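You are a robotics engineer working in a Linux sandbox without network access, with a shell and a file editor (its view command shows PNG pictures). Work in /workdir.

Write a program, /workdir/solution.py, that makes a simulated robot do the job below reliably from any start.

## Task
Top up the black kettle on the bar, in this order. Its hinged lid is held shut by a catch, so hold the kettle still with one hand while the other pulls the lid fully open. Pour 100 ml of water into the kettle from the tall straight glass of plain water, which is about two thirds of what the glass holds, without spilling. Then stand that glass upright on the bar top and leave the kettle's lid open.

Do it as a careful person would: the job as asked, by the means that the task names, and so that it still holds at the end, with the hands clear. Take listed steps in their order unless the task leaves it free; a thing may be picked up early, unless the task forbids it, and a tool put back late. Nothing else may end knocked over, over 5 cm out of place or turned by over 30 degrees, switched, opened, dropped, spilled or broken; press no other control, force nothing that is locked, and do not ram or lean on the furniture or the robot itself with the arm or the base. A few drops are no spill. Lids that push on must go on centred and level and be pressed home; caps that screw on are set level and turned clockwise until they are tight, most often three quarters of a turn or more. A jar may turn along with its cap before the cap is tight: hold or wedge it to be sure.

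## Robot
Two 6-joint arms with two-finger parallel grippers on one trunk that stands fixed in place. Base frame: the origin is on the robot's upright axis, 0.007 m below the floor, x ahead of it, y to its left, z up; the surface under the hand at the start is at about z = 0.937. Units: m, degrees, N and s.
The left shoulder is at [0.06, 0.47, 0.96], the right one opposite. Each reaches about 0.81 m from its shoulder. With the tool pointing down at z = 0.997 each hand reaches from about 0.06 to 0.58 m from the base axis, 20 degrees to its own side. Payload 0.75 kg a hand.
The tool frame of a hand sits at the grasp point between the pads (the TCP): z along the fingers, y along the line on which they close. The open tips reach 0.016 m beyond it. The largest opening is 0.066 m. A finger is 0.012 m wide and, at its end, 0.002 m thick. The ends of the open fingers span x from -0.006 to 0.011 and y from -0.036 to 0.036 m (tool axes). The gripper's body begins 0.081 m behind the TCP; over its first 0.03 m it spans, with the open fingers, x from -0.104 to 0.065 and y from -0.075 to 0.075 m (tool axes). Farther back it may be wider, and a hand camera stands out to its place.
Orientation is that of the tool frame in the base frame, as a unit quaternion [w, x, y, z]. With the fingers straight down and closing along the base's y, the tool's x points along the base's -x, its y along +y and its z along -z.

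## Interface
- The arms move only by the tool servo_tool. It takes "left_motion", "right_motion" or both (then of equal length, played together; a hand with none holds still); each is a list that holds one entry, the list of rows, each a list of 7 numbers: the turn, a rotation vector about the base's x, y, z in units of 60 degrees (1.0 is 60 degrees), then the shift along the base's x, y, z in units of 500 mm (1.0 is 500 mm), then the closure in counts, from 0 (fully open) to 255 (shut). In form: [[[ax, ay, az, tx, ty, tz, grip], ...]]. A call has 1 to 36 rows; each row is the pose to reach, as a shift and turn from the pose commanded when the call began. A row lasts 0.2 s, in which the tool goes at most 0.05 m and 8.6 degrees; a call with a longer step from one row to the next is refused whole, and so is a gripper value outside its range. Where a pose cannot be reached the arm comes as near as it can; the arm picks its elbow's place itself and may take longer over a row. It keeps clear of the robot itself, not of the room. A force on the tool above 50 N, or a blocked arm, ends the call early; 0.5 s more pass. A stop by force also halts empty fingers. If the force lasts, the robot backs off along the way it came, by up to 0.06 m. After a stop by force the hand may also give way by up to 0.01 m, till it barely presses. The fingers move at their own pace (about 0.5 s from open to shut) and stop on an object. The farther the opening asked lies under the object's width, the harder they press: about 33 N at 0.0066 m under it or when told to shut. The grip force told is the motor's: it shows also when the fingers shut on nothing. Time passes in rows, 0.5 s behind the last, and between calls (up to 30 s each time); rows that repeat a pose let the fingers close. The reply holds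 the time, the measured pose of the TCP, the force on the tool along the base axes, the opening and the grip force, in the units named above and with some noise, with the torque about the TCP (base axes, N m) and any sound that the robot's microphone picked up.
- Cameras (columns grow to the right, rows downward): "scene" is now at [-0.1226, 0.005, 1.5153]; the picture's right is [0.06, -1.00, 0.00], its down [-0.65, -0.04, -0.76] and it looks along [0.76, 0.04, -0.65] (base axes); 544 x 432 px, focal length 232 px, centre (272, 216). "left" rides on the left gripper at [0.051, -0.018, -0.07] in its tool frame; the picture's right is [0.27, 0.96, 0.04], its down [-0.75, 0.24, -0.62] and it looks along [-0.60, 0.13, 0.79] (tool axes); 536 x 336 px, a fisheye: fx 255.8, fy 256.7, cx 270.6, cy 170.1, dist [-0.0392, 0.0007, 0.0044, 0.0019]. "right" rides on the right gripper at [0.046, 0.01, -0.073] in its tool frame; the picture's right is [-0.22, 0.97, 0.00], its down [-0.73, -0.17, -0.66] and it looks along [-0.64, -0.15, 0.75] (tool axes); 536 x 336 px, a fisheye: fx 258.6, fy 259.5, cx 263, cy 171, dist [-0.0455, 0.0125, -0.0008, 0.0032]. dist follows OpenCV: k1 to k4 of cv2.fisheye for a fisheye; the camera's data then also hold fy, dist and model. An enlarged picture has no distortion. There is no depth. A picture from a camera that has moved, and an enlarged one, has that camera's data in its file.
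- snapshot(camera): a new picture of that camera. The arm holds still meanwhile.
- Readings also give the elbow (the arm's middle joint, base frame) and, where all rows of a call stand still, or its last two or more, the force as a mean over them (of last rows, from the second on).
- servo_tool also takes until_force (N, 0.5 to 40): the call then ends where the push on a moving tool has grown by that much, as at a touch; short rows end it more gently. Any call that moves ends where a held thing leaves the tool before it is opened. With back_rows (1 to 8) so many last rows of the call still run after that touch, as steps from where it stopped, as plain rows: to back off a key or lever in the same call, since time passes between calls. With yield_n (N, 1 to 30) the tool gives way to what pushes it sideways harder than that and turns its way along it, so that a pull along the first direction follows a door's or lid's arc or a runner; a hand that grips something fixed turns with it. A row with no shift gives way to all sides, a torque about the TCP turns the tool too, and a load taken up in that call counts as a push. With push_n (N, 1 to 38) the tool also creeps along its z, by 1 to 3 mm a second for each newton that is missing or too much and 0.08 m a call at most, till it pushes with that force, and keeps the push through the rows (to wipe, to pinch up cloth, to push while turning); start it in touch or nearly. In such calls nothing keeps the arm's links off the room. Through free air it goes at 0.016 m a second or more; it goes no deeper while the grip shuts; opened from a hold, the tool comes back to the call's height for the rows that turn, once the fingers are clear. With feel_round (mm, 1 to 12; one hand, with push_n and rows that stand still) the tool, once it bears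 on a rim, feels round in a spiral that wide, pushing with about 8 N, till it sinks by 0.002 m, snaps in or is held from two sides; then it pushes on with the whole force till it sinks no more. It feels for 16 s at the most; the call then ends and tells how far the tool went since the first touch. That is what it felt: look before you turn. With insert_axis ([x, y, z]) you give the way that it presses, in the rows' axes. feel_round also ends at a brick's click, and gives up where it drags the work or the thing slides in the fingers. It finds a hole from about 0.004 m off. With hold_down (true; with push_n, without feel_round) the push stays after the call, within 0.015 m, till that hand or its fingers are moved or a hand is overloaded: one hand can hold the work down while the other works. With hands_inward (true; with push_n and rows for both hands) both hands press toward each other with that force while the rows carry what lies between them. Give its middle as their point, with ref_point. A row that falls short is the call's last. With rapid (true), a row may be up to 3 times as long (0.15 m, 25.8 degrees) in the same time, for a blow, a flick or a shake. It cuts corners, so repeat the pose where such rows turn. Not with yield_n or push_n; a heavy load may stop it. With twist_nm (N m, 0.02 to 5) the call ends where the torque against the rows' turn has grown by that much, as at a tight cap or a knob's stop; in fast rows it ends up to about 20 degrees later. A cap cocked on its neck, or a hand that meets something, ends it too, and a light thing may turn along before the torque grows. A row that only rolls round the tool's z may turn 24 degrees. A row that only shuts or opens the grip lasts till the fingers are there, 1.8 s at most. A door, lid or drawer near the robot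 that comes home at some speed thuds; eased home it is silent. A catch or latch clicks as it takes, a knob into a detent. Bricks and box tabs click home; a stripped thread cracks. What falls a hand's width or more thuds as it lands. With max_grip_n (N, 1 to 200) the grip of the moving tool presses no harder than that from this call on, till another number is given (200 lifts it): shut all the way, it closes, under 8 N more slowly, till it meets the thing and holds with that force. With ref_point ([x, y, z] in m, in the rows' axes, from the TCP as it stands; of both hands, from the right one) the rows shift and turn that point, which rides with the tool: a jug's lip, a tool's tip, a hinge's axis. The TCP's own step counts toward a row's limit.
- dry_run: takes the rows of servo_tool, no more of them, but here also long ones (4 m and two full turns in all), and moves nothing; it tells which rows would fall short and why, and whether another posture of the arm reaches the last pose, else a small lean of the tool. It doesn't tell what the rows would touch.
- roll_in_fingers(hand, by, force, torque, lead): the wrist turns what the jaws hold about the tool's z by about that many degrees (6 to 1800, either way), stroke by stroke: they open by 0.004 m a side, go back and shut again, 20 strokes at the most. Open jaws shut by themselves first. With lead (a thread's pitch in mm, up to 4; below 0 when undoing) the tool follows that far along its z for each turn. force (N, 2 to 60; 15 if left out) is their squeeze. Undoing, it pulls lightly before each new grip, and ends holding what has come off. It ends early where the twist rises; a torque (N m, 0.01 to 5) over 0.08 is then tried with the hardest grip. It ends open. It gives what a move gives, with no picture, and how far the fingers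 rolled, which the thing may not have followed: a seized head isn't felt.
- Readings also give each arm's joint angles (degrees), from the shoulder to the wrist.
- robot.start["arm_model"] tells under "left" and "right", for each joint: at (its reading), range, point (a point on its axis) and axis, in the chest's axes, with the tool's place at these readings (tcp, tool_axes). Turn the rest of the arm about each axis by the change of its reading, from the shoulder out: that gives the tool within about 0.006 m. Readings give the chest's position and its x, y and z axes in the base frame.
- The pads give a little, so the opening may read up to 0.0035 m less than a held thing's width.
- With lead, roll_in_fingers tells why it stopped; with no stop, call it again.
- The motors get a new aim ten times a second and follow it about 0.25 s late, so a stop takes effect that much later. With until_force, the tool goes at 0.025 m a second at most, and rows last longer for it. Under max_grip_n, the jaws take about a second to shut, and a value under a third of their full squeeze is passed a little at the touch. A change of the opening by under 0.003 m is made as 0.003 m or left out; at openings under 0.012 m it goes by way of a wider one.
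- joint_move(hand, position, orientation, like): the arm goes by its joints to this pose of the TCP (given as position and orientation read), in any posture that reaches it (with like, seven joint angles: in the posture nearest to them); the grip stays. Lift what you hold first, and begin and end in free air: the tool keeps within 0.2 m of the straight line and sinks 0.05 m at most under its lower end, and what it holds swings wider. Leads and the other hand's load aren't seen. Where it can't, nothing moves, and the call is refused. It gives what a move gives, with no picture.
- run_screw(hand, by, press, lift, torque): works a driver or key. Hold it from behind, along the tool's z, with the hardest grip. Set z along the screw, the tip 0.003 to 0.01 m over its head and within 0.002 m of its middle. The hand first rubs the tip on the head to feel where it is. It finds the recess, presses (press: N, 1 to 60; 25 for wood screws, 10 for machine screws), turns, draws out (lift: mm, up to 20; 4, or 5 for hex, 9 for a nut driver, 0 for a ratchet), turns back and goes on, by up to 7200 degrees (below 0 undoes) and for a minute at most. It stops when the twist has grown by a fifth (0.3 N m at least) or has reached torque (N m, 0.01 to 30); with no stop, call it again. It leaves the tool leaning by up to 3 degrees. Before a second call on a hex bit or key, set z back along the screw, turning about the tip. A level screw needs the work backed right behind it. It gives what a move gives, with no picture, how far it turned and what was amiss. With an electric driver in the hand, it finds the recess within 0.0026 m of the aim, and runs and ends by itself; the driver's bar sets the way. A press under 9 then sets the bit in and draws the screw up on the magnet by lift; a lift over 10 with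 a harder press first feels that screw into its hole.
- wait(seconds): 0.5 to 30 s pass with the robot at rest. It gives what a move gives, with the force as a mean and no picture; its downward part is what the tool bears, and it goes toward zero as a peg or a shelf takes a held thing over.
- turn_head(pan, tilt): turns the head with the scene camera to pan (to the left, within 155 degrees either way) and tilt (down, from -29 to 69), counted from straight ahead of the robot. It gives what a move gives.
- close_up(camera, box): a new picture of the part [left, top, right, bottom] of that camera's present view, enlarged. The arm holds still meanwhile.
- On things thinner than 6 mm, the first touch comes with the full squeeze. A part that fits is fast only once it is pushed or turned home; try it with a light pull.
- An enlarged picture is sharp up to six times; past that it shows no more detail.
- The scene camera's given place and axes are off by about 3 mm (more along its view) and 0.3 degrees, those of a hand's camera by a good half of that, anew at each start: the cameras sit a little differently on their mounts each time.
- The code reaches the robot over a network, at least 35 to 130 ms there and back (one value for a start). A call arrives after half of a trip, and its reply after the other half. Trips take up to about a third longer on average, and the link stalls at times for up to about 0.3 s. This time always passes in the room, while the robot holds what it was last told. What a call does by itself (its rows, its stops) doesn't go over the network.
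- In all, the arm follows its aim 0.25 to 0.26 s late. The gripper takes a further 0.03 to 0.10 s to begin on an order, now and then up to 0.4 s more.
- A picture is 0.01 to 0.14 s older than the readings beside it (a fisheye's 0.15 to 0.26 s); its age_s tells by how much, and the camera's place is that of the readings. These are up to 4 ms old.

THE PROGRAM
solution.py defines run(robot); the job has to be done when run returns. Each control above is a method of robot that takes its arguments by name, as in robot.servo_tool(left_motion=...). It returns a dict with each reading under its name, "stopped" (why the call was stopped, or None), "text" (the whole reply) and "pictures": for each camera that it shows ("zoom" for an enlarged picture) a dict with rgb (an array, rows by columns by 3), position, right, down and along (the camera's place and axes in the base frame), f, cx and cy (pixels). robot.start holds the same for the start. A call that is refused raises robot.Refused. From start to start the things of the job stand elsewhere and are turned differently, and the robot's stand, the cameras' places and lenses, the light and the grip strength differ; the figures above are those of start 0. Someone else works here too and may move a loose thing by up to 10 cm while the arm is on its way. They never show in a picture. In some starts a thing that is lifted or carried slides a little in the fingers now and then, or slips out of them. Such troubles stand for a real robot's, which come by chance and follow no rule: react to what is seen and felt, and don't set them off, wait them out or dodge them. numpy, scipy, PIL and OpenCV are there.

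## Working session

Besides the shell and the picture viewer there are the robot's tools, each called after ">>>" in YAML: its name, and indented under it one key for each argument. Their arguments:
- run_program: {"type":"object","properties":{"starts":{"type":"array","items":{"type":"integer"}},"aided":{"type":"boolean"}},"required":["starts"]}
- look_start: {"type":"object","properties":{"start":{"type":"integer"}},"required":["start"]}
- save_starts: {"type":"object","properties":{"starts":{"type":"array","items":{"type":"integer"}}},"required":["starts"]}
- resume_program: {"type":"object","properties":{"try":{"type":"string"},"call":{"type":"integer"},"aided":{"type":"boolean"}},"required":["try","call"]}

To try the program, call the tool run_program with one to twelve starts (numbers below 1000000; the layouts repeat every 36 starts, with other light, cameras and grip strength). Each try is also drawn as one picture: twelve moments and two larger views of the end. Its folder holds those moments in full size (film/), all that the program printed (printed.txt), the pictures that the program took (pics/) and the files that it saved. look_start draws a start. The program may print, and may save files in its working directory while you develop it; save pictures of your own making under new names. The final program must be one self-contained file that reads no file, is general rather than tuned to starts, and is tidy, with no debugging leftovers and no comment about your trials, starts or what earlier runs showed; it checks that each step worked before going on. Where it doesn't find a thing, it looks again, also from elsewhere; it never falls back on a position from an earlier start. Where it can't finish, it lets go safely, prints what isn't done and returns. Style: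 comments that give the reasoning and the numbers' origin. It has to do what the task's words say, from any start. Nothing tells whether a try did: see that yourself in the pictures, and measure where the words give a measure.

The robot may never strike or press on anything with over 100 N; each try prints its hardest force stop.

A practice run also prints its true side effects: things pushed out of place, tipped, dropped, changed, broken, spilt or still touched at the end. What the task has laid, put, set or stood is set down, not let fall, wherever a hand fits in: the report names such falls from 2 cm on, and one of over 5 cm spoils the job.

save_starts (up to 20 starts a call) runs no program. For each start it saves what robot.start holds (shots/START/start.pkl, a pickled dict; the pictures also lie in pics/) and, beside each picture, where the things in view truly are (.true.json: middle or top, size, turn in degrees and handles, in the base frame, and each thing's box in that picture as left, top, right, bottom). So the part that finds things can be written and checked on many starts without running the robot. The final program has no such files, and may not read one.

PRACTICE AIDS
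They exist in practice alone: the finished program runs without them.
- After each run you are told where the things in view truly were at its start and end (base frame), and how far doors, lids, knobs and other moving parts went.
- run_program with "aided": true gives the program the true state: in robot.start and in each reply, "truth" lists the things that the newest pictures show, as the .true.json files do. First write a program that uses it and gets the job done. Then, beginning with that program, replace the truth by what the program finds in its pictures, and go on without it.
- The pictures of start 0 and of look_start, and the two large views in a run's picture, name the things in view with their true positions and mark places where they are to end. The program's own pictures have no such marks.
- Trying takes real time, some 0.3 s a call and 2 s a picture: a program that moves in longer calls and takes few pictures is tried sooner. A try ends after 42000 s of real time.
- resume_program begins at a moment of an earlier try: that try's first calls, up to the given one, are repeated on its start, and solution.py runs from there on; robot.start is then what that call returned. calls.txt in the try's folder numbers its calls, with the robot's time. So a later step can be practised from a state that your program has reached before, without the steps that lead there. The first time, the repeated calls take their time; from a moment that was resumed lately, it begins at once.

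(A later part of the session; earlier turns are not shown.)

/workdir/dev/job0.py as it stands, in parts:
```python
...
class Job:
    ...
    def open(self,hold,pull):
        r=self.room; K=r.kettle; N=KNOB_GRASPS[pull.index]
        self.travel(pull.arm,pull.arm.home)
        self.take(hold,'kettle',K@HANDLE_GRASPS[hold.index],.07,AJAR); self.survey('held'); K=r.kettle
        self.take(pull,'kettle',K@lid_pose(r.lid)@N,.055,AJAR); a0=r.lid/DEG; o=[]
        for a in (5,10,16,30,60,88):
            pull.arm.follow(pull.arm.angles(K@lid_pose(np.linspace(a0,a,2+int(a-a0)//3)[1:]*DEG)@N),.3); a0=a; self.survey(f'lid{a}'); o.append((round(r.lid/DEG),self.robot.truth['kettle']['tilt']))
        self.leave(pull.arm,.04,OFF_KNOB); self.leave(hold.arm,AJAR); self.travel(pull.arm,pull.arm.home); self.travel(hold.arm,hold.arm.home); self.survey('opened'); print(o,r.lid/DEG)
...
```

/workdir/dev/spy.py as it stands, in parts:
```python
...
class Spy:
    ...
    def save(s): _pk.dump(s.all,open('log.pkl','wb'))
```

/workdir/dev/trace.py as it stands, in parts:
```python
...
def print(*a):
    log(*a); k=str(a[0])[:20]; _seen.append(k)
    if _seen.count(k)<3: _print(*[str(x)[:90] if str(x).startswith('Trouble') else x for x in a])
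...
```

>>> run_program:
  starts: [206,207,208,209,210,211]

```text
start 206: the program ran to its end; ended at 502 s after 209 calls; force stops 0; side effects: none; picture: runs/088_start206/film.png
truly, at the start (base frame, m): kettle middle [0.483, -0.011, 1.024], turned -45.0 degrees; kettle lid middle [0.464, 0.01, 1.124], turned to -0.0 degrees (shut 0.0, open 82.0); tall glass middle [0.534, 0.445, 1.001], turned 166.0 degrees; bar top top [0.659, 0.157, 0.926], turned -91.0 degrees; light switch rocker middle [0.513, -0.6, 1.289], turned to 7.0 degrees (shut -7.0, open 7.0); kettle switch middle [0.432, -0.096, 0.948], turned to -0.0 degrees (shut 0.0, open 14.0)
truly, at the end (base frame, m): kettle middle [0.478, -0.006, 1.024], turned -45.0 degrees; kettle lid middle [0.493, -0.021, 1.182], turned to 81.9 degrees (shut 0.0, open 82.0); tall glass middle [0.535, 0.444, 1.001], turned 170.0 degrees; bar top top [0.659, 0.157, 0.926], turned -91.0 degrees; light switch rocker middle [0.513, -0.6, 1.289], turned to 7.0 degrees (shut -7.0, open 7.0)
truly, parts that move: kettle lid turns from 0 (shut) to 82 (open) degrees: -0 at the start, -0 to 82 on the way, 81.9 at the end; light switch rocker turns from -7 (shut) to 7 (open) degrees: 7 at the start, 7 to 7 on the way, 7 at the end; kettle switch turns from 0 (shut) to 14 (open) degrees: -0 at the start, -0 to -0 on the way, 0 at the end; gift box lid turns from 0 (shut) to 170 (open) degrees: -0 at the start, -0 to -0 on the way, -0 at the end; right bar cupboard drawer slides from 0 (shut) to 455 (open) mm: 0 at the start, 0 to 0 on the way, 0 at the end; top left bar cupboard drawer slides from 0 (shut) to 455 (open) mm: 0 at the start, 0 to 0 on the way, 0 at the end; second left bar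 cupboard drawer slides from 0 (shut) to 455 (open) mm: 0 at the start, 0 to 0 on the way, 0 at the end
Done: about 104 ml poured.

start 207: the program ran to its end; ended at 575 s after 244 calls; force stops 0; side effects: none; picture: runs/088_start207/film.png
truly, at the start (base frame, m): kettle middle [0.494, -0.022, 1.018], turned -65.0 degrees; kettle lid middle [0.483, 0.003, 1.119], turned to -0.0 degrees (shut 0.0, open 82.0); tall glass middle [0.468, 0.187, 0.996], turned 124.0 degrees; green bottle cap middle [0.716, -0.531, 1.014], turned -76.0 degrees
truly, at the end (base frame, m): kettle middle [0.492, -0.026, 1.018], turned -64.0 degrees; kettle lid middle [0.502, -0.045, 1.177], turned to 81.9 degrees (shut 0.0, open 82.0); tall glass middle [0.468, 0.187, 0.996], turned 118.0 degrees; light switch rocker middle [0.455, -0.761, 1.283], turned to 7.0 degrees (shut -7.0, open 7.0)
truly, parts that move: kettle lid turns from 0 (shut) to 82 (open) degrees: -0 at the start, -0 to 82 on the way, 81.9 at the end; gift box lid turns from 0 (shut) to 170 (open) degrees: -0 at the start, -0 to -0 on the way, -0 at the end; kettle switch turns from 0 (shut) to 14 (open) degrees: -0 at the start, -0 to -0 on the way, 0 at the end; right bar cupboard drawer slides from 0 (shut) to 455 (open) mm: 0 at the start, 0 to 0 on the way, 0 at the end; top left bar cupboard drawer slides from 0 (shut) to 455 (open) mm: 0 at the start, 0 to 0 on the way, 0 at the end; second left bar cupboard drawer slides from 0 (shut) to 455 (open) mm: 0 at the start, 0 to 0 on the way, 0 at the end; light switch rocker turns from -7 (shut) to 7 (open) degrees: 7 at the start, 7 to 7 on the way, 7 at the end
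Done: about 99 ml poured.

start 208: the program ran to its end; ended at 649 s after 280 calls; force stops 0; side effects: none; picture: runs/088_start208/film.png
truly, at the start (base frame, m): kettle middle [0.478, -0.074, 1.018], turned -72.0 degrees; kettle lid middle [0.469, -0.047, 1.119], turned to -0.0 degrees (shut 0.0, open 82.0); tall glass middle [0.694, 0.285, 0.995], turned 179.0 degrees; bar top top [0.76, 0.086, 0.92], turned -93.0 degrees; light switch rocker middle [0.581, -0.664, 1.283], turned to 7.0 degrees (shut -7.0, open 7.0); kettle switch middle [0.394, -0.127, 0.942], turned to -0.0 degrees (shut 0.0, open 14.0)
truly, at the end (base frame, m): kettle middle [0.477, -0.074, 1.018], turned -74.0 degrees; kettle lid middle [0.484, -0.095, 1.177], turned to 82.0 degrees (shut 0.0, open 82.0); tall glass middle [0.647, 0.302, 0.995], turned -180.0 degrees; bar top top [0.76, 0.086, 0.92], turned -93.0 degrees; light switch rocker middle [0.581, -0.664, 1.283], turned to 7.0 degrees (shut -7.0, open 7.0); kettle switch middle [0.391, -0.124, 0.942], turned to 0.0 degrees (shut 0.0, open 14.0)
truly, parts that move: kettle lid turns from 0 (shut) to 82 (open) degrees: -0 at the start, -0 to 82 on the way, 82 at the end; light switch rocker turns from -7 (shut) to 7 (open) degrees: 7 at the start, 7 to 7 on the way, 7 at the end; kettle switch turns from 0 (shut) to 14 (open) degrees: -0 at the start, -0 to -0 on the way, 0 at the end; right bar cupboard drawer slides from 0 (shut) to 455 (open) mm: 0 at the start, 0 to 0 on the way, 0 at the end; gift box lid turns from 0 (shut) to 170 (open) degrees: -0 at the start, -0 to -0 on the way, -0 at the end; top left bar cupboard drawer slides from 0 (shut) to 455 (open) mm: 0 at the start,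 0 to 0 on the way, 0 at the end; second left bar cupboard drawer slides from 0 (shut) to 455 (open) mm: 0 at the start, 0 to 0 on the way, 0 at the end
Done: about 105 ml poured.

start 209: the program ran to its end; ended at 744 s after 316 calls; force stops 0; side effects: none; picture: runs/088_start209/film.png
truly, at the start (base frame, m): kettle middle [0.39, -0.091, 1.036], turned 133.0 degrees; kettle lid middle [0.409, -0.112, 1.137], turned to -0.0 degrees (shut 0.0, open 82.0); tall glass middle [0.567, 0.151, 1.013], turned -144.0 degrees; bar top top [0.635, 0.071, 0.938], turned -89.0 degrees; top left bar cupboard drawer middle [0.503, 0.368, 0.786], slid to 0.0 (shut 0.0, open 0.455); hip flask cap middle [0.717, -0.357, 1.03], turned -69.0 degrees
truly, at the end (base frame, m): kettle middle [0.387, -0.087, 1.036], turned 132.0 degrees; kettle lid middle [0.372, -0.071, 1.194], turned to 81.9 degrees (shut 0.0, open 82.0); tall glass middle [0.568, 0.153, 1.013], turned -143.0 degrees; bar top top [0.635, 0.071, 0.938], turned -89.0 degrees
truly, parts that move: kettle lid turns from 0 (shut) to 82 (open) degrees: -0 at the start, -0 to 82 on the way, 81.9 at the end; top left bar cupboard drawer slides from 0 (shut) to 455 (open) mm: 0 at the start, 0 to 0 on the way, 0 at the end; kettle switch turns from 0 (shut) to 14 (open) degrees: -0 at the start, -0 to -0 on the way, 0 at the end; right bar cupboard drawer slides from 0 (shut) to 455 (open) mm: 0 at the start, 0 to 0 on the way, 0 at the end; gift box lid turns from 0 (shut) to 170 (open) degrees: -0 at the start, -0 to -0 on the way, -0 at the end; light switch rocker turns from -7 (shut) to 7 (open) degrees: 7 at the start, 7 to 7 on the way, 7 at the end; second left bar cupboard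 drawer slides from 0 (shut) to 455 (open) mm: 0 at the start, 0 to 0 on the way, 0 at the end
Done: about 105 ml poured.

start 210: the program ran to its end; ended at 769 s after 332 calls; force stops 0; side effects: none; picture: runs/088_start210/film.png
truly, at the start (base frame, m): kettle middle [0.523, 0.033, 1.035], turned 33.0 degrees; kettle lid middle [0.499, 0.019, 1.135], turned to -0.0 degrees (shut 0.0, open 82.0); tall glass middle [0.549, 0.245, 1.012], turned 46.0 degrees; bar top top [0.686, 0.189, 0.937], turned -91.0 degrees; light switch rocker middle [0.533, -0.567, 1.3], turned to 7.0 degrees (shut -7.0, open 7.0); plug middle [0.466, -0.805, 0.933], turned -91.0 degrees
truly, at the end (base frame, m): kettle middle [0.493, 0.019, 1.035], turned 30.0 degrees; kettle lid middle [0.512, 0.031, 1.193], turned to 81.9 degrees (shut 0.0, open 82.0); tall glass middle [0.549, 0.243, 1.012], turned 37.0 degrees; bar top top [0.686, 0.189, 0.937], turned -91.0 degrees; light switch rocker middle [0.533, -0.567, 1.3], turned to 7.0 degrees (shut -7.0, open 7.0)
truly, parts that move: kettle lid turns from 0 (shut) to 82 (open) degrees: -0 at the start, -0 to 82 on the way, 81.9 at the end; light switch rocker turns from -7 (shut) to 7 (open) degrees: 7 at the start, 7 to 7 on the way, 7 at the end; kettle switch turns from 0 (shut) to 14 (open) degrees: -0 at the start, -0 to -0 on the way, 0 at the end; right bar cupboard drawer slides from 0 (shut) to 455 (open) mm: 0 at the start, 0 to 0 on the way, 0 at the end; gift box lid turns from 0 (shut) to 170 (open) degrees: -0 at the start, -0 to -0 on the way, -0 at the end; top left bar cupboard drawer slides from 0 (shut) to 455 (open) mm: 0 at the start, 0 to 0 on the way, 0 at the end; second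 left bar cupboard drawer slides from 0 (shut) to 455 (open) mm: 0 at the start, 0 to 0 on the way, 0 at the end
Done: about 98 ml poured.

start 211: the program ran to its end; ended at 572 s after 245 calls; force stops 0; side effects: none; picture: runs/088_start211/film.png
truly, at the start (base frame, m): kettle middle [0.425, -0.072, 1.032], turned -22.0 degrees; kettle lid middle [0.4, -0.061, 1.133], turned to -0.0 degrees (shut 0.0, open 82.0); tall glass middle [0.631, 0.193, 1.009], turned 174.0 degrees; bar top top [0.647, 0.121, 0.934], turned -92.0 degrees; light switch rocker middle [0.485, -0.633, 1.297], turned to 7.0 degrees (shut -7.0, open 7.0); kettle switch middle [0.411, -0.171, 0.956], turned to -0.0 degrees (shut 0.0, open 14.0); top left bar cupboard drawer middle [0.532, 0.426, 0.782], slid to 0.0 (shut 0.0, open 0.455); green bottle cap middle [0.724, -0.389, 1.027], turned -114.0 degrees
truly, at the end (base frame, m): kettle middle [0.429, -0.08, 1.032], turned -20.0 degrees; kettle lid middle [0.45, -0.087, 1.191], turned to 81.9 degrees (shut 0.0, open 82.0); tall glass middle [0.632, 0.193, 1.009], turned -180.0 degrees; bar top top [0.647, 0.121, 0.934], turned -92.0 degrees; light switch rocker middle [0.485, -0.633, 1.297], turned to 7.0 degrees (shut -7.0, open 7.0); kettle switch middle [0.419, -0.179, 0.956], turned to 0.0 degrees (shut 0.0, open 14.0)
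truly, parts that move: kettle lid turns from 0 (shut) to 82 (open) degrees: -0 at the start, -0 to 82 on the way, 81.9 at the end; light switch rocker turns from -7 (shut) to 7 (open) degrees: 7 at the start, 7 to 7 on the way, 7 at the end; kettle switch turns from 0 (shut) to 14 (open) degrees: -0 at the start, -0 to -0 on the way, 0 at the end; top left bar cupboard drawer slides from 0 (shut) to 455 (open) mm: 0 at the start, 0 to 0 on the way, 0 at the end; gift box lid turns from 0 (shut) to 170 (open) degrees: -0 at the start, -0 to -0 on the way, -0 at the end; right bar cupboard drawer slides from 0 (shut) to 455 (open) mm: 0 at the start, 0 to 0 on the way, 0 at the end; second left bar cupboard drawer slides from 0 (shut) to 455 (open) mm: 0 at the start, 0 to 0 on the way, 0 at the end
Done: about 103 ml poured.
```

```bash
cd /workdir; python3 -c "
from PIL import Image
im=Image.open('runs/088_start210/film.png'); print(im.size); im.thumbnail((1300,1300)); im.save('pics/a.png')"
```

```text
(1280, 1000)
```

View /workdir/pics/a.png

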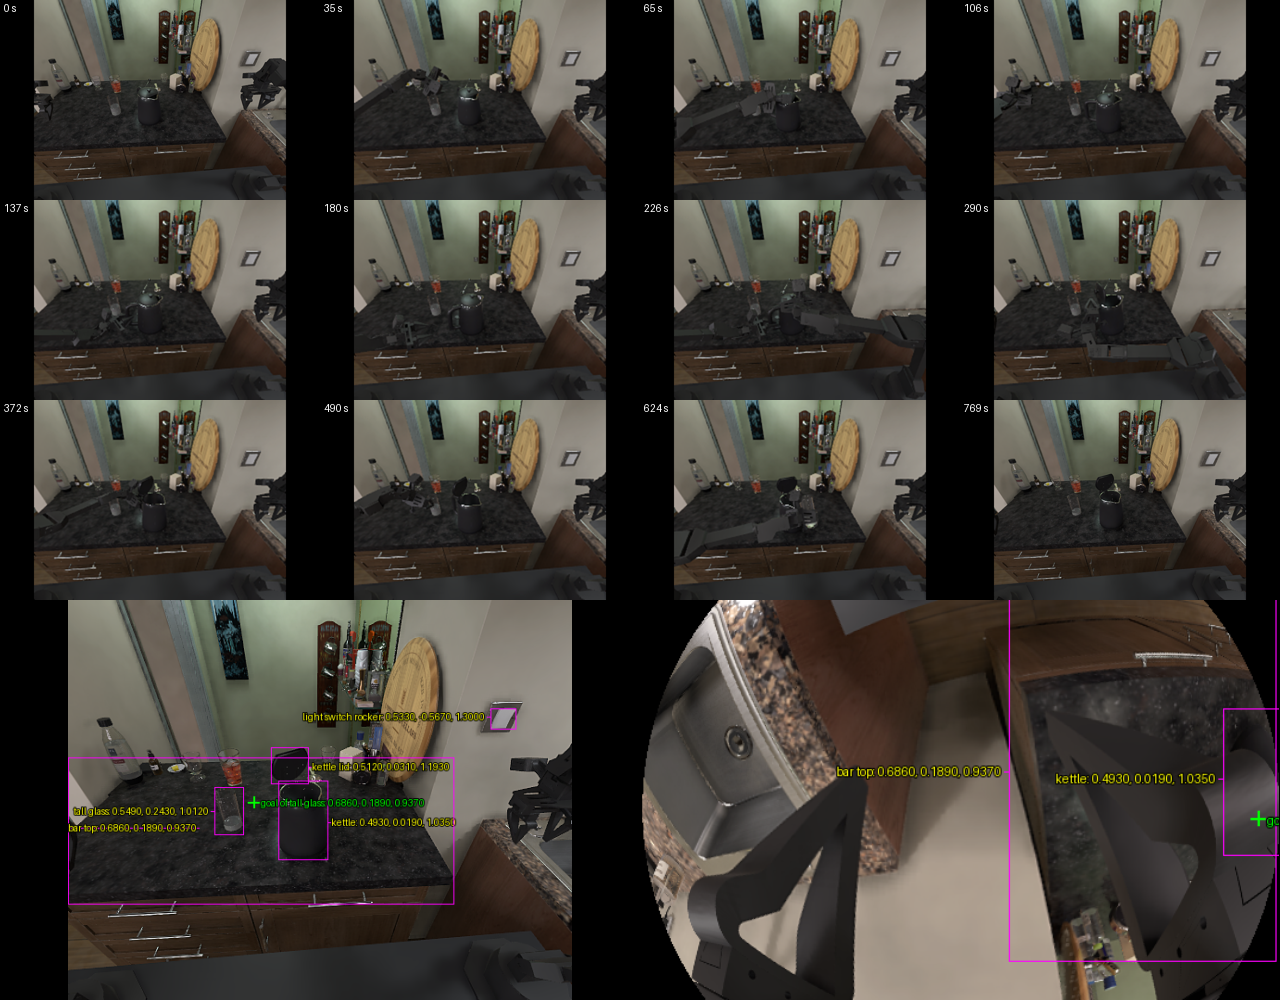

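>>> run_program:
  starts: [212,213,214,215,216,217]

```text
start 212: the program ran to its end; ended at 708 s after 300 calls; force stops 0; side effects: none; picture: runs/089_start212/film.png
truly, at the start (base frame, m): kettle middle [0.519, -0.029, 1.021], turned -10.0 degrees; kettle lid middle [0.491, -0.024, 1.121], turned to -0.0 degrees (shut 0.0, open 82.0); tall glass middle [0.532, 0.278, 0.998], turned -165.0 degrees
truly, at the end (base frame, m): kettle middle [0.518, -0.028, 1.021], turned -11.0 degrees; kettle lid middle [0.539, -0.032, 1.179], turned to 81.9 degrees (shut 0.0, open 82.0); tall glass middle [0.532, 0.276, 0.998], turned -165.0 degrees; bar top top [0.692, 0.018, 0.923], turned -88.0 degrees
truly, parts that move: kettle lid turns from 0 (shut) to 82 (open) degrees: -0 at the start, -0 to 82 on the way, 81.9 at the end; gift box lid turns from 0 (shut) to 170 (open) degrees: -0 at the start, -0 to -0 on the way, -0 at the end; kettle switch turns from 0 (shut) to 14 (open) degrees: -0 at the start, -0 to -0 on the way, 0 at the end; right bar cupboard drawer slides from 0 (shut) to 455 (open) mm: 0 at the start, 0 to 0 on the way, 0 at the end; top left bar cupboard drawer slides from 0 (shut) to 455 (open) mm: 0 at the start, 0 to 0 on the way, 0 at the end; light switch rocker turns from -7 (shut) to 7 (open) degrees: 7 at the start, 7 to 7 on the way, 7 at the end; second left bar cupboard drawer slides from 0 (shut) to 455 (open) mm: 0 at the start, 0 to 0 on the way, 0 at the end; atomiser button slides from 0 (shut) to 4 (open) mm: -0 at the start, -0 to -0 on the way, -0 at the end
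Done: about 104 ml poured.

start 213: the program ran to its end; ended at 507 s after 223 calls; force stops 0; side effects: none; picture: runs/089_start213/film.png
truly, at the start (base frame, m): kettle middle [0.34, -0.052, 1.02], turned -76.0 degrees; kettle lid middle [0.334, -0.025, 1.121], turned to -0.0 degrees (shut 0.0, open 82.0); tall glass middle [0.575, 0.16, 0.997], turned 127.0 degrees; bar top top [0.638, 0.115, 0.922], turned -94.0 degrees; hip flask cap middle [0.682, -0.349, 1.015], turned -99.0 degrees; kettle switch middle [0.252, -0.099, 0.944], turned to -0.0 degrees (shut 0.0, open 14.0); round hip flask middle [0.682, -0.349, 0.97], turned -99.0 degrees
truly, at the end (base frame, m): kettle middle [0.334, -0.052, 1.02], turned -74.0 degrees; kettle lid middle [0.34, -0.073, 1.179], turned to 81.9 degrees (shut 0.0, open 82.0); tall glass middle [0.576, 0.158, 0.997], turned 127.0 degrees; bar top top [0.638, 0.115, 0.922], turned -94.0 degrees; light switch rocker middle [0.456, -0.635, 1.285], turned to 7.0 degrees (shut -7.0, open 7.0); kettle switch middle [0.247, -0.101, 0.944], turned to 0.0 degrees (shut 0.0, open 14.0)
truly, parts that move: kettle lid turns from 0 (shut) to 82 (open) degrees: -0 at the start, -0 to 82 on the way, 81.9 at the end; kettle switch turns from 0 (shut) to 14 (open) degrees: -0 at the start, -0 to -0 on the way, 0 at the end; right bar cupboard drawer slides from 0 (shut) to 455 (open) mm: 0 at the start, 0 to 0 on the way, 0 at the end; gift box lid turns from 0 (shut) to 170 (open) degrees: -0 at the start, -0 to -0 on the way, -0 at the end; top left bar cupboard drawer slides from 0 (shut) to 455 (open) mm: 0 at the start, 0 to 0 on the way, 0 at the end; second left bar cupboard drawer slides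 from 0 (shut) to 455 (open) mm: 0 at the start, 0 to 0 on the way, 0 at the end; light switch rocker turns from -7 (shut) to 7 (open) degrees: 7 at the start, 7 to 7 on the way, 7 at the end
Done: about 103 ml poured.

start 214: the program ran to its end; ended at 595 s after 249 calls; force stops 0; side effects: none; picture: runs/089_start214/film.png
truly, at the start (base frame, m): kettle middle [0.449, -0.027, 1.019], turned 57.0 degrees; kettle lid middle [0.433, -0.05, 1.12], turned to -0.0 degrees (shut 0.0, open 82.0); tall glass middle [0.626, 0.31, 0.996], turned 38.0 degrees; bar top top [0.677, 0.088, 0.921], turned -91.0 degrees; light switch rocker middle [0.532, -0.67, 1.284], turned to 7.0 degrees (shut -7.0, open 7.0)
truly, at the end (base frame, m): kettle middle [0.449, -0.028, 1.019], turned 56.0 degrees; kettle lid middle [0.461, -0.01, 1.177], turned to 81.9 degrees (shut 0.0, open 82.0); tall glass middle [0.626, 0.309, 0.996], turned 37.0 degrees; bar top top [0.677, 0.088, 0.921], turned -91.0 degrees; light switch rocker middle [0.532, -0.67, 1.284], turned to 7.0 degrees (shut -7.0, open 7.0)
truly, parts that move: kettle lid turns from 0 (shut) to 82 (open) degrees: -0 at the start, -0 to 82 on the way, 81.9 at the end; light switch rocker turns from -7 (shut) to 7 (open) degrees: 7 at the start, 7 to 7 on the way, 7 at the end; top left bar cupboard drawer slides from 0 (shut) to 455 (open) mm: 0 at the start, 0 to 0 on the way, 0 at the end; kettle switch turns from 0 (shut) to 14 (open) degrees: -0 at the start, -0 to -0 on the way, 0 at the end; right bar cupboard drawer slides from 0 (shut) to 455 (open) mm: 0 at the start, 0 to 0 on the way, 0 at the end; gift box lid turns from 0 (shut) to 170 (open) degrees: -0 at the start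, -0 to -0 on the way, -0 at the end; atomiser button slides from 0 (shut) to 4 (open) mm: -0 at the start, -0 to -0 on the way, -0 at the end; second left bar cupboard drawer slides from 0 (shut) to 455 (open) mm: 0 at the start, 0 to 0 on the way, 0 at the end
Done: about 97 ml poured.

start 215: the program ran to its end; ended at 512 s after 227 calls; force stops 0; side effects: none; picture: runs/089_start215/film.png
truly, at the start (base frame, m): kettle middle [0.406, -0.088, 1.02], turned -113.0 degrees; kettle lid middle [0.418, -0.063, 1.12], turned to -0.0 degrees (shut 0.0, open 82.0); tall glass middle [0.664, 0.185, 0.997], turned 128.0 degrees; bar top top [0.618, 0.022, 0.922], turned -90.0 degrees; green bottle cap middle [0.697, -0.492, 1.015], turned -62.0 degrees; green-capped bottle middle [0.697, -0.492, 0.968], turned -62.0 degrees
truly, at the end (base frame, m): kettle middle [0.408, -0.086, 1.02], turned -113.0 degrees; kettle lid middle [0.4, -0.107, 1.178], turned to 81.8 degrees (shut 0.0, open 82.0); tall glass middle [0.591, 0.189, 0.997], turned 126.0 degrees; bar top top [0.618, 0.022, 0.922], turned -90.0 degrees; light switch rocker middle [0.488, -0.738, 1.285], turned to 7.0 degrees (shut -7.0, open 7.0)
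truly, parts that move: kettle lid turns from 0 (shut) to 82 (open) degrees: -0 at the start, -0 to 82 on the way, 81.8 at the end; kettle switch turns from 0 (shut) to 14 (open) degrees: -0 at the start, -0 to -0 on the way, 0 at the end; right bar cupboard drawer slides from 0 (shut) to 455 (open) mm: 0 at the start, 0 to 0 on the way, 0 at the end; top left bar cupboard drawer slides from 0 (shut) to 455 (open) mm: 0 at the start, 0 to 0 on the way, 0 at the end; atomiser button slides from 0 (shut) to 4 (open) mm: -0 at the start, -0 to -0 on the way, -0 at the end; second left bar cupboard drawer slides from 0 (shut) to 455 (open) mm: 0 at the start, 0 to 0 on the way, 0 at the end; light switch rocker turns from -7 (shut) to 7 (open) degrees: 7 at the start, 7 to 7 on the way, 7 at the end
Done: about 107 ml poured.

start 216: the program ran to its end; ended at 631 s after 252 calls; force stops 0; side effects: none; picture: runs/089_start216/film.png
truly, at the start (base frame, m): kettle middle [0.349, 0.121, 1.035], turned 180.0 degrees; kettle lid middle [0.377, 0.12, 1.136], turned to -0.0 degrees (shut 0.0, open 82.0); tall glass middle [0.536, 0.086, 1.012], turned 22.0 degrees; kettle switch middle [0.326, 0.217, 0.959], turned to -0.0 degrees (shut 0.0, open 14.0); top left bar cupboard drawer middle [0.499, 0.373, 0.785], slid to 0.0 (shut 0.0, open 0.455)
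truly, at the end (base frame, m): kettle middle [0.341, 0.127, 1.035], turned -178.0 degrees; kettle lid middle [0.319, 0.126, 1.193], turned to 81.9 degrees (shut 0.0, open 82.0); tall glass middle [0.598, 0.194, 1.012], turned 26.0 degrees; bar top top [0.629, 0.075, 0.937], turned -89.0 degrees; kettle switch middle [0.314, 0.223, 0.959], turned to 0.0 degrees (shut 0.0, open 14.0)
truly, parts that move: kettle lid turns from 0 (shut) to 82 (open) degrees: -0 at the start, -0 to 82 on the way, 81.9 at the end; kettle switch turns from 0 (shut) to 14 (open) degrees: -0 at the start, -0 to -0 on the way, 0 at the end; top left bar cupboard drawer slides from 0 (shut) to 455 (open) mm: 0 at the start, 0 to 0 on the way, 0 at the end; right bar cupboard drawer slides from 0 (shut) to 455 (open) mm: 0 at the start, 0 to 0 on the way, 0 at the end; light switch rocker turns from -7 (shut) to 7 (open) degrees: 7 at the start, 7 to 7 on the way, 7 at the end; gift box lid turns from 0 (shut) to 170 (open) degrees: -0 at the start, -0 to -0 on the way, -0 at the end; second left bar cupboard drawer slides from 0 (shut) to 455 (open) mm: 0 at the start, 0 to 0 on the way, 0 at the end
Done: about 99 ml poured.

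start 217: the program ran to its end; ended at 794 s after 355 calls; force stops 0; side effects: none; picture: runs/089_start217/film.png
truly, at the start (base frame, m): kettle middle [0.549, -0.091, 1.025], turned 72.0 degrees; kettle lid middle [0.54, -0.118, 1.126], turned to -0.0 degrees (shut 0.0, open 82.0); tall glass middle [0.586, 0.099, 1.002], turned -154.0 degrees; bar top top [0.709, -0.053, 0.928], turned -94.0 degrees
truly, at the end (base frame, m): kettle middle [0.525, -0.087, 1.025], turned 86.0 degrees; kettle lid middle [0.526, -0.065, 1.184], turned to 81.9 degrees (shut 0.0, open 82.0); tall glass middle [0.587, 0.1, 1.002], turned -154.0 degrees; bar top top [0.709, -0.053, 0.928], turned -94.0 degrees
truly, parts that move: kettle lid turns from 0 (shut) to 82 (open) degrees: -0 at the start, -0 to 82 on the way, 81.9 at the end; top left bar cupboard drawer slides from 0 (shut) to 455 (open) mm: 0 at the start, 0 to 0 on the way, 0 at the end; kettle switch turns from 0 (shut) to 14 (open) degrees: -0 at the start, -0 to -0 on the way, 0 at the end; right bar cupboard drawer slides from 0 (shut) to 455 (open) mm: 0 at the start, 0 to 0 on the way, 0 at the end; light switch rocker turns from -7 (shut) to 7 (open) degrees: 7 at the start, 7 to 7 on the way, 7 at the end; second left bar cupboard drawer slides from 0 (shut) to 455 (open) mm: 0 at the start, 0 to 0 on the way, 0 at the end; gift box lid turns from 0 (shut) to 170 (open) degrees: -0 at the start, -0 to -0 on the way, -0 at the end
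Done: about 100 ml poured.
```

```bash
cd /workdir; cp solution.py solution_v7.py
```

```text
(no output)
```

>>> run_program:
  starts: [218,219,220,221,222,223,224,225,226,227,228,229]

```text
start 218: the program ran to its end; ended at 805 s after 367 calls; force stops 0; side effects: none; picture: runs/090_start218/film.png
truly, at the start (base frame, m): kettle middle [0.554, -0.169, 1.033], turned -1.0 degrees; kettle lid middle [0.526, -0.168, 1.134], turned to -0.0 degrees (shut 0.0, open 82.0); tall glass middle [0.701, 0.122, 1.01], turned -41.0 degrees
truly, at the end (base frame, m): kettle middle [0.551, -0.185, 1.033], turned -17.0 degrees; kettle lid middle [0.572, -0.19, 1.191], turned to 81.9 degrees (shut 0.0, open 82.0); tall glass middle [0.642, 0.199, 1.01], turned -36.0 degrees; kettle switch middle [0.546, -0.284, 0.957], turned to 0.0 degrees (shut 0.0, open 14.0)
truly, parts that move: kettle lid turns from 0 (shut) to 82 (open) degrees: -0 at the start, -0 to 82 on the way, 81.9 at the end; gift box lid turns from 0 (shut) to 170 (open) degrees: -0 at the start, -0 to -0 on the way, -0 at the end; right bar cupboard drawer slides from 0 (shut) to 455 (open) mm: 0 at the start, 0 to 0 on the way, 0 at the end; kettle switch turns from 0 (shut) to 14 (open) degrees: -0 at the start, -0 to -0 on the way, 0 at the end; top left bar cupboard drawer slides from 0 (shut) to 455 (open) mm: 0 at the start, 0 to 0 on the way, 0 at the end; light switch rocker turns from -7 (shut) to 7 (open) degrees: 7 at the start, 7 to 7 on the way, 7 at the end; second left bar cupboard drawer slides from 0 (shut) to 455 (open) mm: 0 at the start, 0 to 0 on the way, 0 at the end; atomiser button slides from 0 (shut) to 4 (open) mm: -0 at the start, -0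 to -0 on the way, -0 at the end
Done: about 98 ml poured.

start 219: the program ran to its end; ended at 618 s after 267 calls; force stops 0; side effects: none; picture: runs/090_start219/film.png
truly, at the start (base frame, m): kettle middle [0.379, -0.086, 1.027], turned -152.0 degrees; kettle lid middle [0.404, -0.073, 1.128], turned to -0.0 degrees (shut 0.0, open 82.0); tall glass middle [0.609, 0.307, 1.005], turned 136.0 degrees; bar top top [0.635, 0.004, 0.93], turned -94.0 degrees; green bottle cap middle [0.678, -0.528, 1.023], turned -120.0 degrees; hip flask cap middle [0.686, -0.428, 1.022], turned -113.0 degrees; green-capped bottle middle [0.678, -0.528, 0.976], turned -120.0 degrees; round hip flask middle [0.686, -0.428, 0.977], turned -113.0 degrees
truly, at the end (base frame, m): kettle middle [0.378, -0.088, 1.027], turned -152.0 degrees; kettle lid middle [0.359, -0.098, 1.186], turned to 81.9 degrees (shut 0.0, open 82.0); tall glass middle [0.609, 0.307, 1.005], turned 139.0 degrees; bar top top [0.635, 0.004, 0.93], turned -94.0 degrees
truly, parts that move: kettle lid turns from 0 (shut) to 82 (open) degrees: -0 at the start, -0 to 82 on the way, 81.9 at the end; right bar cupboard drawer slides from 0 (shut) to 455 (open) mm: 0 at the start, 0 to 0 on the way, 0 at the end; kettle switch turns from 0 (shut) to 14 (open) degrees: -0 at the start, -0 to -0 on the way, 0 at the end; top left bar cupboard drawer slides from 0 (shut) to 455 (open) mm: 0 at the start, 0 to 0 on the way, 0 at the end; light switch rocker turns from -7 (shut) to 7 (open) degrees: 7 at the start, 7 to 7 on the way, 7 at the end; gift box lid turns from 0 (shut) to 170 (open) degrees: -0 at the start, -0 to -0 on the way, -0 at the end; second left bar cupboard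 drawer slides from 0 (shut) to 455 (open) mm: 0 at the start, 0 to 0 on the way, 0 at the end
Done: about 90 ml poured.

start 220: the program ran to its end; ended at 781 s after 322 calls; force stops 0; side effects: none; picture: runs/090_start220/film.png
truly, at the start (base frame, m): kettle middle [0.484, 0.071, 1.027], turned 29.0 degrees; kettle lid middle [0.459, 0.058, 1.128], turned to -0.0 degrees (shut 0.0, open 82.0); tall glass middle [0.692, 0.158, 1.004], turned 121.0 degrees; light switch rocker middle [0.497, -0.695, 1.292], turned to 7.0 degrees (shut -7.0, open 7.0)
truly, at the end (base frame, m): kettle middle [0.48, 0.07, 1.027], turned 25.0 degrees; kettle lid middle [0.499, 0.079, 1.186], turned to 81.9 degrees (shut 0.0, open 82.0); tall glass middle [0.647, 0.253, 1.004], turned 130.0 degrees; bar top top [0.687, 0.053, 0.929], turned -94.0 degrees; light switch rocker middle [0.497, -0.695, 1.292], turned to 7.0 degrees (shut -7.0, open 7.0)
truly, parts that move: kettle lid turns from 0 (shut) to 82 (open) degrees: -0 at the start, -0 to 82 on the way, 81.9 at the end; light switch rocker turns from -7 (shut) to 7 (open) degrees: 7 at the start, 7 to 7 on the way, 7 at the end; top left bar cupboard drawer slides from 0 (shut) to 455 (open) mm: 0 at the start, 0 to 0 on the way, 0 at the end; kettle switch turns from 0 (shut) to 14 (open) degrees: -0 at the start, -0 to -0 on the way, 0 at the end; second left bar cupboard drawer slides from 0 (shut) to 455 (open) mm: 0 at the start, 0 to 0 on the way, 0 at the end; right bar cupboard drawer slides from 0 (shut) to 455 (open) mm: 0 at the start, 0 to 0 on the way, 0 at the end; gift box lid turns from 0 (shut) to 170 (open) degrees: -0 at the start, -0 to -0 on the way, -0 at the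 end
Done: about 97 ml poured.

start 221: the program did not end by itself; ended at 674 s after 305 calls; force stops 0; side effects: kettle was pushed out of place; highball is still touched; picture: runs/090_start221/film.png
truly, at the start (base frame, m): kettle middle [0.564, -0.18, 1.033], turned 20.0 degrees; kettle lid middle [0.538, -0.189, 1.134], turned to -0.0 degrees (shut 0.0, open 82.0); tall glass middle [0.478, 0.109, 1.01], turned -118.0 degrees; bar top top [0.702, -0.064, 0.935], turned -93.0 degrees; kettle switch middle [0.62, -0.263, 0.957], turned to -0.0 degrees (shut 0.0, open 14.0)
truly, at the end (base frame, m): kettle middle [0.493, -0.05, 1.033], turned -74.0 degrees; kettle lid middle [0.5, -0.07, 1.191], turned to 81.9 degrees (shut 0.0, open 82.0); tall glass middle [0.459, 0.233, 1.051], turned -117.0 degrees; bar top top [0.702, -0.064, 0.935], turned -93.0 degrees; top left bar cupboard drawer middle [0.594, 0.242, 0.782], slid to 0.0 (shut 0.0, open 0.455); kettle switch middle [0.407, -0.099, 0.957], turned to 0.0 degrees (shut 0.0, open 14.0); second left bar cupboard drawer middle [0.594, 0.242, 0.639], slid to 0.0 (shut 0.0, open 0.455); mixing glass middle [0.846, 0.007, 1.01], turned -81.0 degrees
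truly, parts that move: kettle lid turns from 0 (shut) to 82 (open) degrees: -0 at the start, -0 to 82 on the way, 81.9 at the end; kettle switch turns from 0 (shut) to 14 (open) degrees: -0 at the start, -0 to -0 on the way, 0 at the end; right bar cupboard drawer slides from 0 (shut) to 455 (open) mm: 0 at the start, 0 to 0 on the way, 0 at the end; gift box lid turns from 0 (shut) to 170 (open) degrees: -0 at the start, -0 to -0 on the way, -0 at the end; top left bar cupboard drawer slides from 0 (shut) to 455 (open) mm: 0 at the start, 0 to 0 on the way, 0 at the end; light switch rocker turns from -7 (shut) to 7 (open) degrees: 7 at the start, 7 to 7 on the way, 7 at the end; second left bar cupboard drawer slides from 0 (shut) to 455 (open) mm: 0 at the start, 0 to 0 on the way, 0 at the end

start 222: the program ran to its end; ended at 674 s after 303 calls; force stops 0; side effects: none; picture: runs/090_start222/film.png
truly, at the start (base frame, m): kettle middle [0.511, -0.121, 1.026], turned -3.0 degrees; kettle lid middle [0.483, -0.119, 1.126], turned to -0.0 degrees (shut 0.0, open 82.0); tall glass middle [0.588, 0.111, 1.003], turned 67.0 degrees; bar top top [0.732, 0.009, 0.928], turned -85.0 degrees; kettle switch middle [0.53, -0.219, 0.95], turned to -0.0 degrees (shut 0.0, open 14.0)
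truly, at the end (base frame, m): kettle middle [0.512, -0.127, 1.026], turned 0.0 degrees; kettle lid middle [0.534, -0.126, 1.184], turned to 81.9 degrees (shut 0.0, open 82.0); tall glass middle [0.587, 0.112, 1.003], turned 66.0 degrees; bar top top [0.732, 0.009, 0.928], turned -85.0 degrees
truly, parts that move: kettle lid turns from 0 (shut) to 82 (open) degrees: -0 at the start, -0 to 82 on the way, 81.9 at the end; kettle switch turns from 0 (shut) to 14 (open) degrees: -0 at the start, -0 to -0 on the way, 0 at the end; gift box lid turns from 0 (shut) to 170 (open) degrees: -0 at the start, -0 to -0 on the way, -0 at the end; right bar cupboard drawer slides from 0 (shut) to 455 (open) mm: 0 at the start, 0 to 0 on the way, 0 at the end; top left bar cupboard drawer slides from 0 (shut) to 455 (open) mm: 0 at the start, 0 to 0 on the way, 0 at the end; second left bar cupboard drawer slides from 0 (shut) to 455 (open) mm: 0 at the start, 0 to 0 on the way, 0 at the end
Done: about 99 ml poured.

start 223: the program ran to its end; ended at 666 s after 285 calls; force stops 0; side effects: none; picture: runs/090_start223/film.png
truly, at the start (base frame, m): kettle middle [0.393, -0.128, 1.036], turned 94.0 degrees; kettle lid middle [0.395, -0.156, 1.137], turned to -0.0 degrees (shut 0.0, open 82.0); tall glass middle [0.5, 0.089, 1.013], turned -133.0 degrees; bar top top [0.635, -0.025, 0.938], turned -86.0 degrees; light switch rocker middle [0.548, -0.792, 1.301], turned to 7.0 degrees (shut -7.0, open 7.0)
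truly, at the end (base frame, m): kettle middle [0.388, -0.122, 1.036], turned 96.0 degrees; kettle lid middle [0.385, -0.1, 1.194], turned to 81.9 degrees (shut 0.0, open 82.0); tall glass middle [0.498, 0.084, 1.013], turned -176.0 degrees; bar top top [0.635, -0.025, 0.938], turned -86.0 degrees
truly, parts that move: kettle lid turns from 0 (shut) to 82 (open) degrees: -0 at the start, -0 to 82 on the way, 81.9 at the end; light switch rocker turns from -7 (shut) to 7 (open) degrees: 7 at the start, 7 to 7 on the way, 7 at the end; kettle switch turns from 0 (shut) to 14 (open) degrees: -0 at the start, -0 to -0 on the way, 0 at the end; top left bar cupboard drawer slides from 0 (shut) to 455 (open) mm: 0 at the start, 0 to 0 on the way, 0 at the end; right bar cupboard drawer slides from 0 (shut) to 455 (open) mm: 0 at the start, 0 to 0 on the way, 0 at the end; second left bar cupboard drawer slides from 0 (shut) to 455 (open) mm: 0 at the start, 0 to 0 on the way, 0 at the end; gift box lid turns from 0 (shut) to 170 (open) degrees: -0 at the start, -0 to -0 on the way, -0 at the end
Done: about 104 ml poured.

start 224: the program ran to its end; ended at 569 s after 258 calls; force stops 0; side effects: none; picture: runs/090_start224/film.png
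truly, at the start (base frame, m): kettle middle [0.435, -0.081, 1.034], turned -109.0 degrees; kettle lid middle [0.445, -0.055, 1.135], turned to -0.0 degrees (shut 0.0, open 82.0); tall glass middle [0.578, 0.142, 1.012], turned 79.0 degrees; kettle switch middle [0.336, -0.072, 0.959], turned to -0.0 degrees (shut 0.0, open 14.0)
truly, at the end (base frame, m): kettle middle [0.434, -0.08, 1.034], turned -109.0 degrees; kettle lid middle [0.428, -0.101, 1.193], turned to 81.8 degrees (shut 0.0, open 82.0); tall glass middle [0.579, 0.141, 1.012], turned 98.0 degrees; bar top top [0.723, -0.096, 0.937], turned -89.0 degrees
truly, parts that move: kettle lid turns from 0 (shut) to 82 (open) degrees: -0 at the start, -0 to 82 on the way, 81.8 at the end; kettle switch turns from 0 (shut) to 14 (open) degrees: -0 at the start, -0 to -0 on the way, 0 at the end; right bar cupboard drawer slides from 0 (shut) to 455 (open) mm: 0 at the start, 0 to 0 on the way, 0 at the end; top left bar cupboard drawer slides from 0 (shut) to 455 (open) mm: 0 at the start, 0 to 0 on the way, 0 at the end; second left bar cupboard drawer slides from 0 (shut) to 455 (open) mm: 0 at the start, 0 to 0 on the way, 0 at the end; atomiser button slides from 0 (shut) to 4 (open) mm: -0 at the start, -0 to -0 on the way, -0 at the end
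Trouble: the glass has slid by 31 mm in the fingers
Done: about 98 ml poured.

start 225: the program ran to its end; ended at 661 s after 294 calls; force stops 0; side effects: none; picture: runs/090_start225/film.png
truly, at the start (base frame, m): kettle middle [0.565, -0.237, 1.037], turned -130.0 degrees; kettle lid middle [0.583, -0.215, 1.138], turned to -0.0 degrees (shut 0.0, open 82.0); tall glass middle [0.732, 0.147, 1.014], turned -176.0 degrees; bar top top [0.722, -0.037, 0.939], turned -83.0 degrees; kettle switch middle [0.475, -0.193, 0.961], turned to -0.0 degrees (shut 0.0, open 14.0)
truly, at the end (base frame, m): kettle middle [0.563, -0.233, 1.037], turned -125.0 degrees; kettle lid middle [0.551, -0.251, 1.195], turned to 81.9 degrees (shut 0.0, open 82.0); tall glass middle [0.643, 0.237, 1.014], turned -175.0 degrees; bar top top [0.722, -0.037, 0.939], turned -83.0 degrees; kettle switch middle [0.47, -0.197, 0.961], turned to 0.0 degrees (shut 0.0, open 14.0)
truly, parts that move: kettle lid turns from 0 (shut) to 82 (open) degrees: -0 at the start, -0 to 82 on the way, 81.9 at the end; kettle switch turns from 0 (shut) to 14 (open) degrees: -0 at the start, -0 to -0 on the way, 0 at the end; right bar cupboard drawer slides from 0 (shut) to 455 (open) mm: 0 at the start, 0 to 0 on the way, 0 at the end; light switch rocker turns from -7 (shut) to 7 (open) degrees: 7 at the start, 7 to 7 on the way, 7 at the end; top left bar cupboard drawer slides from 0 (shut) to 455 (open) mm: 0 at the start, 0 to 0 on the way, 0 at the end; gift box lid turns from 0 (shut) to 170 (open) degrees: -0 at the start, -0 to -0 on the way, -0 at the end; second left bar cupboard drawer slides from 0 (shut) to 455 (open) mm: 0 at the start, 0 to 0 on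 the way, 0 at the end; atomiser button slides from 0 (shut) to 4 (open) mm: -0 at the start, -0 to -0 on the way, -0 at the end
Done: about 106 ml poured.

start 226: the program ran to its end; ended at 594 s after 249 calls; force stops 0; side effects: none; picture: runs/090_start226/film.png
truly, at the start (base frame, m): kettle middle [0.472, -0.123, 1.022], turned -70.0 degrees; kettle lid middle [0.463, -0.096, 1.123], turned to -0.0 degrees (shut 0.0, open 82.0); tall glass middle [0.635, 0.288, 0.999], turned -131.0 degrees; bar top top [0.645, 0.024, 0.924], turned -86.0 degrees; kettle switch middle [0.39, -0.178, 0.946], turned to -0.0 degrees (shut 0.0, open 14.0); light switch rocker middle [0.569, -0.744, 1.287], turned to 7.0 degrees (shut -7.0, open 7.0)
truly, at the end (base frame, m): kettle middle [0.468, -0.125, 1.022], turned -67.0 degrees; kettle lid middle [0.477, -0.145, 1.181], turned to 81.8 degrees (shut 0.0, open 82.0); tall glass middle [0.635, 0.286, 0.999], turned -132.0 degrees; bar top top [0.645, 0.024, 0.924], turned -86.0 degrees; kettle switch middle [0.388, -0.185, 0.946], turned to 0.0 degrees (shut 0.0, open 14.0)
truly, parts that move: kettle lid turns from 0 (shut) to 82 (open) degrees: -0 at the start, -0 to 82 on the way, 81.8 at the end; kettle switch turns from 0 (shut) to 14 (open) degrees: -0 at the start, -0 to -0 on the way, 0 at the end; light switch rocker turns from -7 (shut) to 7 (open) degrees: 7 at the start, 7 to 7 on the way, 7 at the end; gift box lid turns from 0 (shut) to 170 (open) degrees: -0 at the start, -0 to -0 on the way, -0 at the end; right bar cupboard drawer slides from 0 (shut) to 455 (open) mm: 0 at the start, 0 to 0 on the way, 0 at the end; top left bar cupboard drawer slides from 0 (shut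) to 455 (open) mm: 0 at the start, 0 to 0 on the way, 0 at the end; second left bar cupboard drawer slides from 0 (shut) to 455 (open) mm: 0 at the start, 0 to 0 on the way, 0 at the end; atomiser button slides from 0 (shut) to 4 (open) mm: -0 at the start, -0 to -0 on the way, -0 at the end
Done: about 106 ml poured.

start 227: the program ran to its end; ended at 385 s after 162 calls; force stops 0; side effects: none; picture: runs/090_start227/film.png
truly, at the start (base frame, m): kettle middle [0.457, -0.039, 1.029], turned -115.0 degrees; kettle lid middle [0.47, -0.014, 1.13], turned to -0.0 degrees (shut 0.0, open 82.0); tall glass middle [0.631, 0.2, 1.007], turned -165.0 degrees; light switch rocker middle [0.483, -0.786, 1.294], turned to 7.0 degrees (shut -7.0, open 7.0)
truly, at the end (base frame, m): kettle middle [0.443, -0.029, 1.029], turned -128.0 degrees; kettle lid middle [0.43, -0.047, 1.188], turned to 81.9 degrees (shut 0.0, open 82.0); tall glass middle [0.631, 0.2, 1.007], turned -162.0 degrees; light switch rocker middle [0.483, -0.786, 1.294], turned to 7.0 degrees (shut -7.0, open 7.0)
truly, parts that move: kettle lid turns from 0 (shut) to 82 (open) degrees: -0 at the start, -0 to 82 on the way, 81.9 at the end; light switch rocker turns from -7 (shut) to 7 (open) degrees: 7 at the start, 7 to 7 on the way, 7 at the end; kettle switch turns from 0 (shut) to 14 (open) degrees: -0 at the start, -0 to -0 on the way, 0 at the end; right bar cupboard drawer slides from 0 (shut) to 455 (open) mm: 0 at the start, 0 to 0 on the way, 0 at the end; top left bar cupboard drawer slides from 0 (shut) to 455 (open) mm: 0 at the start, 0 to 0 on the way, 0 at the end; second left bar cupboard drawer slides from 0 (shut) to 455 (open) mm: 0 at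 the start, 0 to 0 on the way, 0 at the end
Done: about 98 ml poured.

start 228: the program ran to its end; ended at 671 s after 285 calls; force stops 0; side effects: none; picture: runs/090_start228/film.png
truly, at the start (base frame, m): kettle middle [0.58, -0.147, 1.021], turned -96.0 degrees; kettle lid middle [0.584, -0.119, 1.122], turned to -0.0 degrees (shut 0.0, open 82.0); tall glass middle [0.572, 0.075, 0.998], turned -114.0 degrees; bar top top [0.74, 0.001, 0.923], turned -84.0 degrees; kettle switch middle [0.482, -0.16, 0.945], turned to -0.0 degrees (shut 0.0, open 14.0)
truly, at the end (base frame, m): kettle middle [0.59, -0.147, 1.021], turned -100.0 degrees; kettle lid middle [0.587, -0.168, 1.179], turned to 81.9 degrees (shut 0.0, open 82.0); tall glass middle [0.544, 0.199, 0.998], turned -112.0 degrees; bar top top [0.74, 0.001, 0.923], turned -84.0 degrees
truly, parts that move: kettle lid turns from 0 (shut) to 82 (open) degrees: -0 at the start, -0 to 82 on the way, 81.9 at the end; kettle switch turns from 0 (shut) to 14 (open) degrees: -0 at the start, -0 to -0 on the way, 0 at the end; gift box lid turns from 0 (shut) to 170 (open) degrees: -0 at the start, -0 to -0 on the way, -0 at the end; right bar cupboard drawer slides from 0 (shut) to 455 (open) mm: 0 at the start, 0 to 0 on the way, 0 at the end; top left bar cupboard drawer slides from 0 (shut) to 455 (open) mm: 0 at the start, 0 to 0 on the way, 0 at the end; second left bar cupboard drawer slides from 0 (shut) to 455 (open) mm: 0 at the start, 0 to 0 on the way, 0 at the end; light switch rocker turns from -7 (shut) to 7 (open) degrees: 7 at the start, 7 to 7 on the way, 7 at the end
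Done: about 105 ml poured.

start 229: the program ran to its end; ended at 558 s after 234 calls; force stops 0; side effects: none; picture: runs/090_start229/film.png
truly, at the start (base frame, m): kettle middle [0.536, -0.139, 1.021], turned -69.0 degrees; kettle lid middle [0.527, -0.112, 1.122], turned to -0.0 degrees (shut 0.0, open 82.0); tall glass middle [0.472, 0.095, 0.999], turned 70.0 degrees; bar top top [0.668, -0.086, 0.924], turned -94.0 degrees; kettle switch middle [0.454, -0.195, 0.946], turned to -0.0 degrees (shut 0.0, open 14.0); light switch rocker middle [0.482, -0.835, 1.286], turned to 7.0 degrees (shut -7.0, open 7.0); hip flask cap middle [0.708, -0.528, 1.016], turned -81.0 degrees
truly, at the end (base frame, m): kettle middle [0.522, -0.151, 1.021], turned -58.0 degrees; kettle lid middle [0.534, -0.169, 1.18], turned to 81.9 degrees (shut 0.0, open 82.0); tall glass middle [0.471, 0.094, 0.999], turned 64.0 degrees; bar top top [0.668, -0.086, 0.924], turned -94.0 degrees; kettle switch middle [0.453, -0.222, 0.946], turned to 0.0 degrees (shut 0.0, open 14.0)
truly, parts that move: kettle lid turns from 0 (shut) to 82 (open) degrees: -0 at the start, -0 to 82 on the way, 81.9 at the end; kettle switch turns from 0 (shut) to 14 (open) degrees: -0 at the start, -0 to -0 on the way, 0 at the end; light switch rocker turns from -7 (shut) to 7 (open) degrees: 7 at the start, 7 to 7 on the way, 7 at the end; gift box lid turns from 0 (shut) to 170 (open) degrees: -0 at the start, -0 to -0 on the way, -0 at the end; right bar cupboard drawer slides from 0 (shut) to 455 (open) mm: 0 at the start, 0 to 0 on the way, 0 at the end; top left bar cupboard drawer slides from 0 (shut) to 455 (open) mm: 0 at the start, 0 to 0 on the way, 0 at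 the end; second left bar cupboard drawer slides from 0 (shut) to 455 (open) mm: 0 at the start, 0 to 0 on the way, 0 at the end
Done: about 110 ml poured.
```

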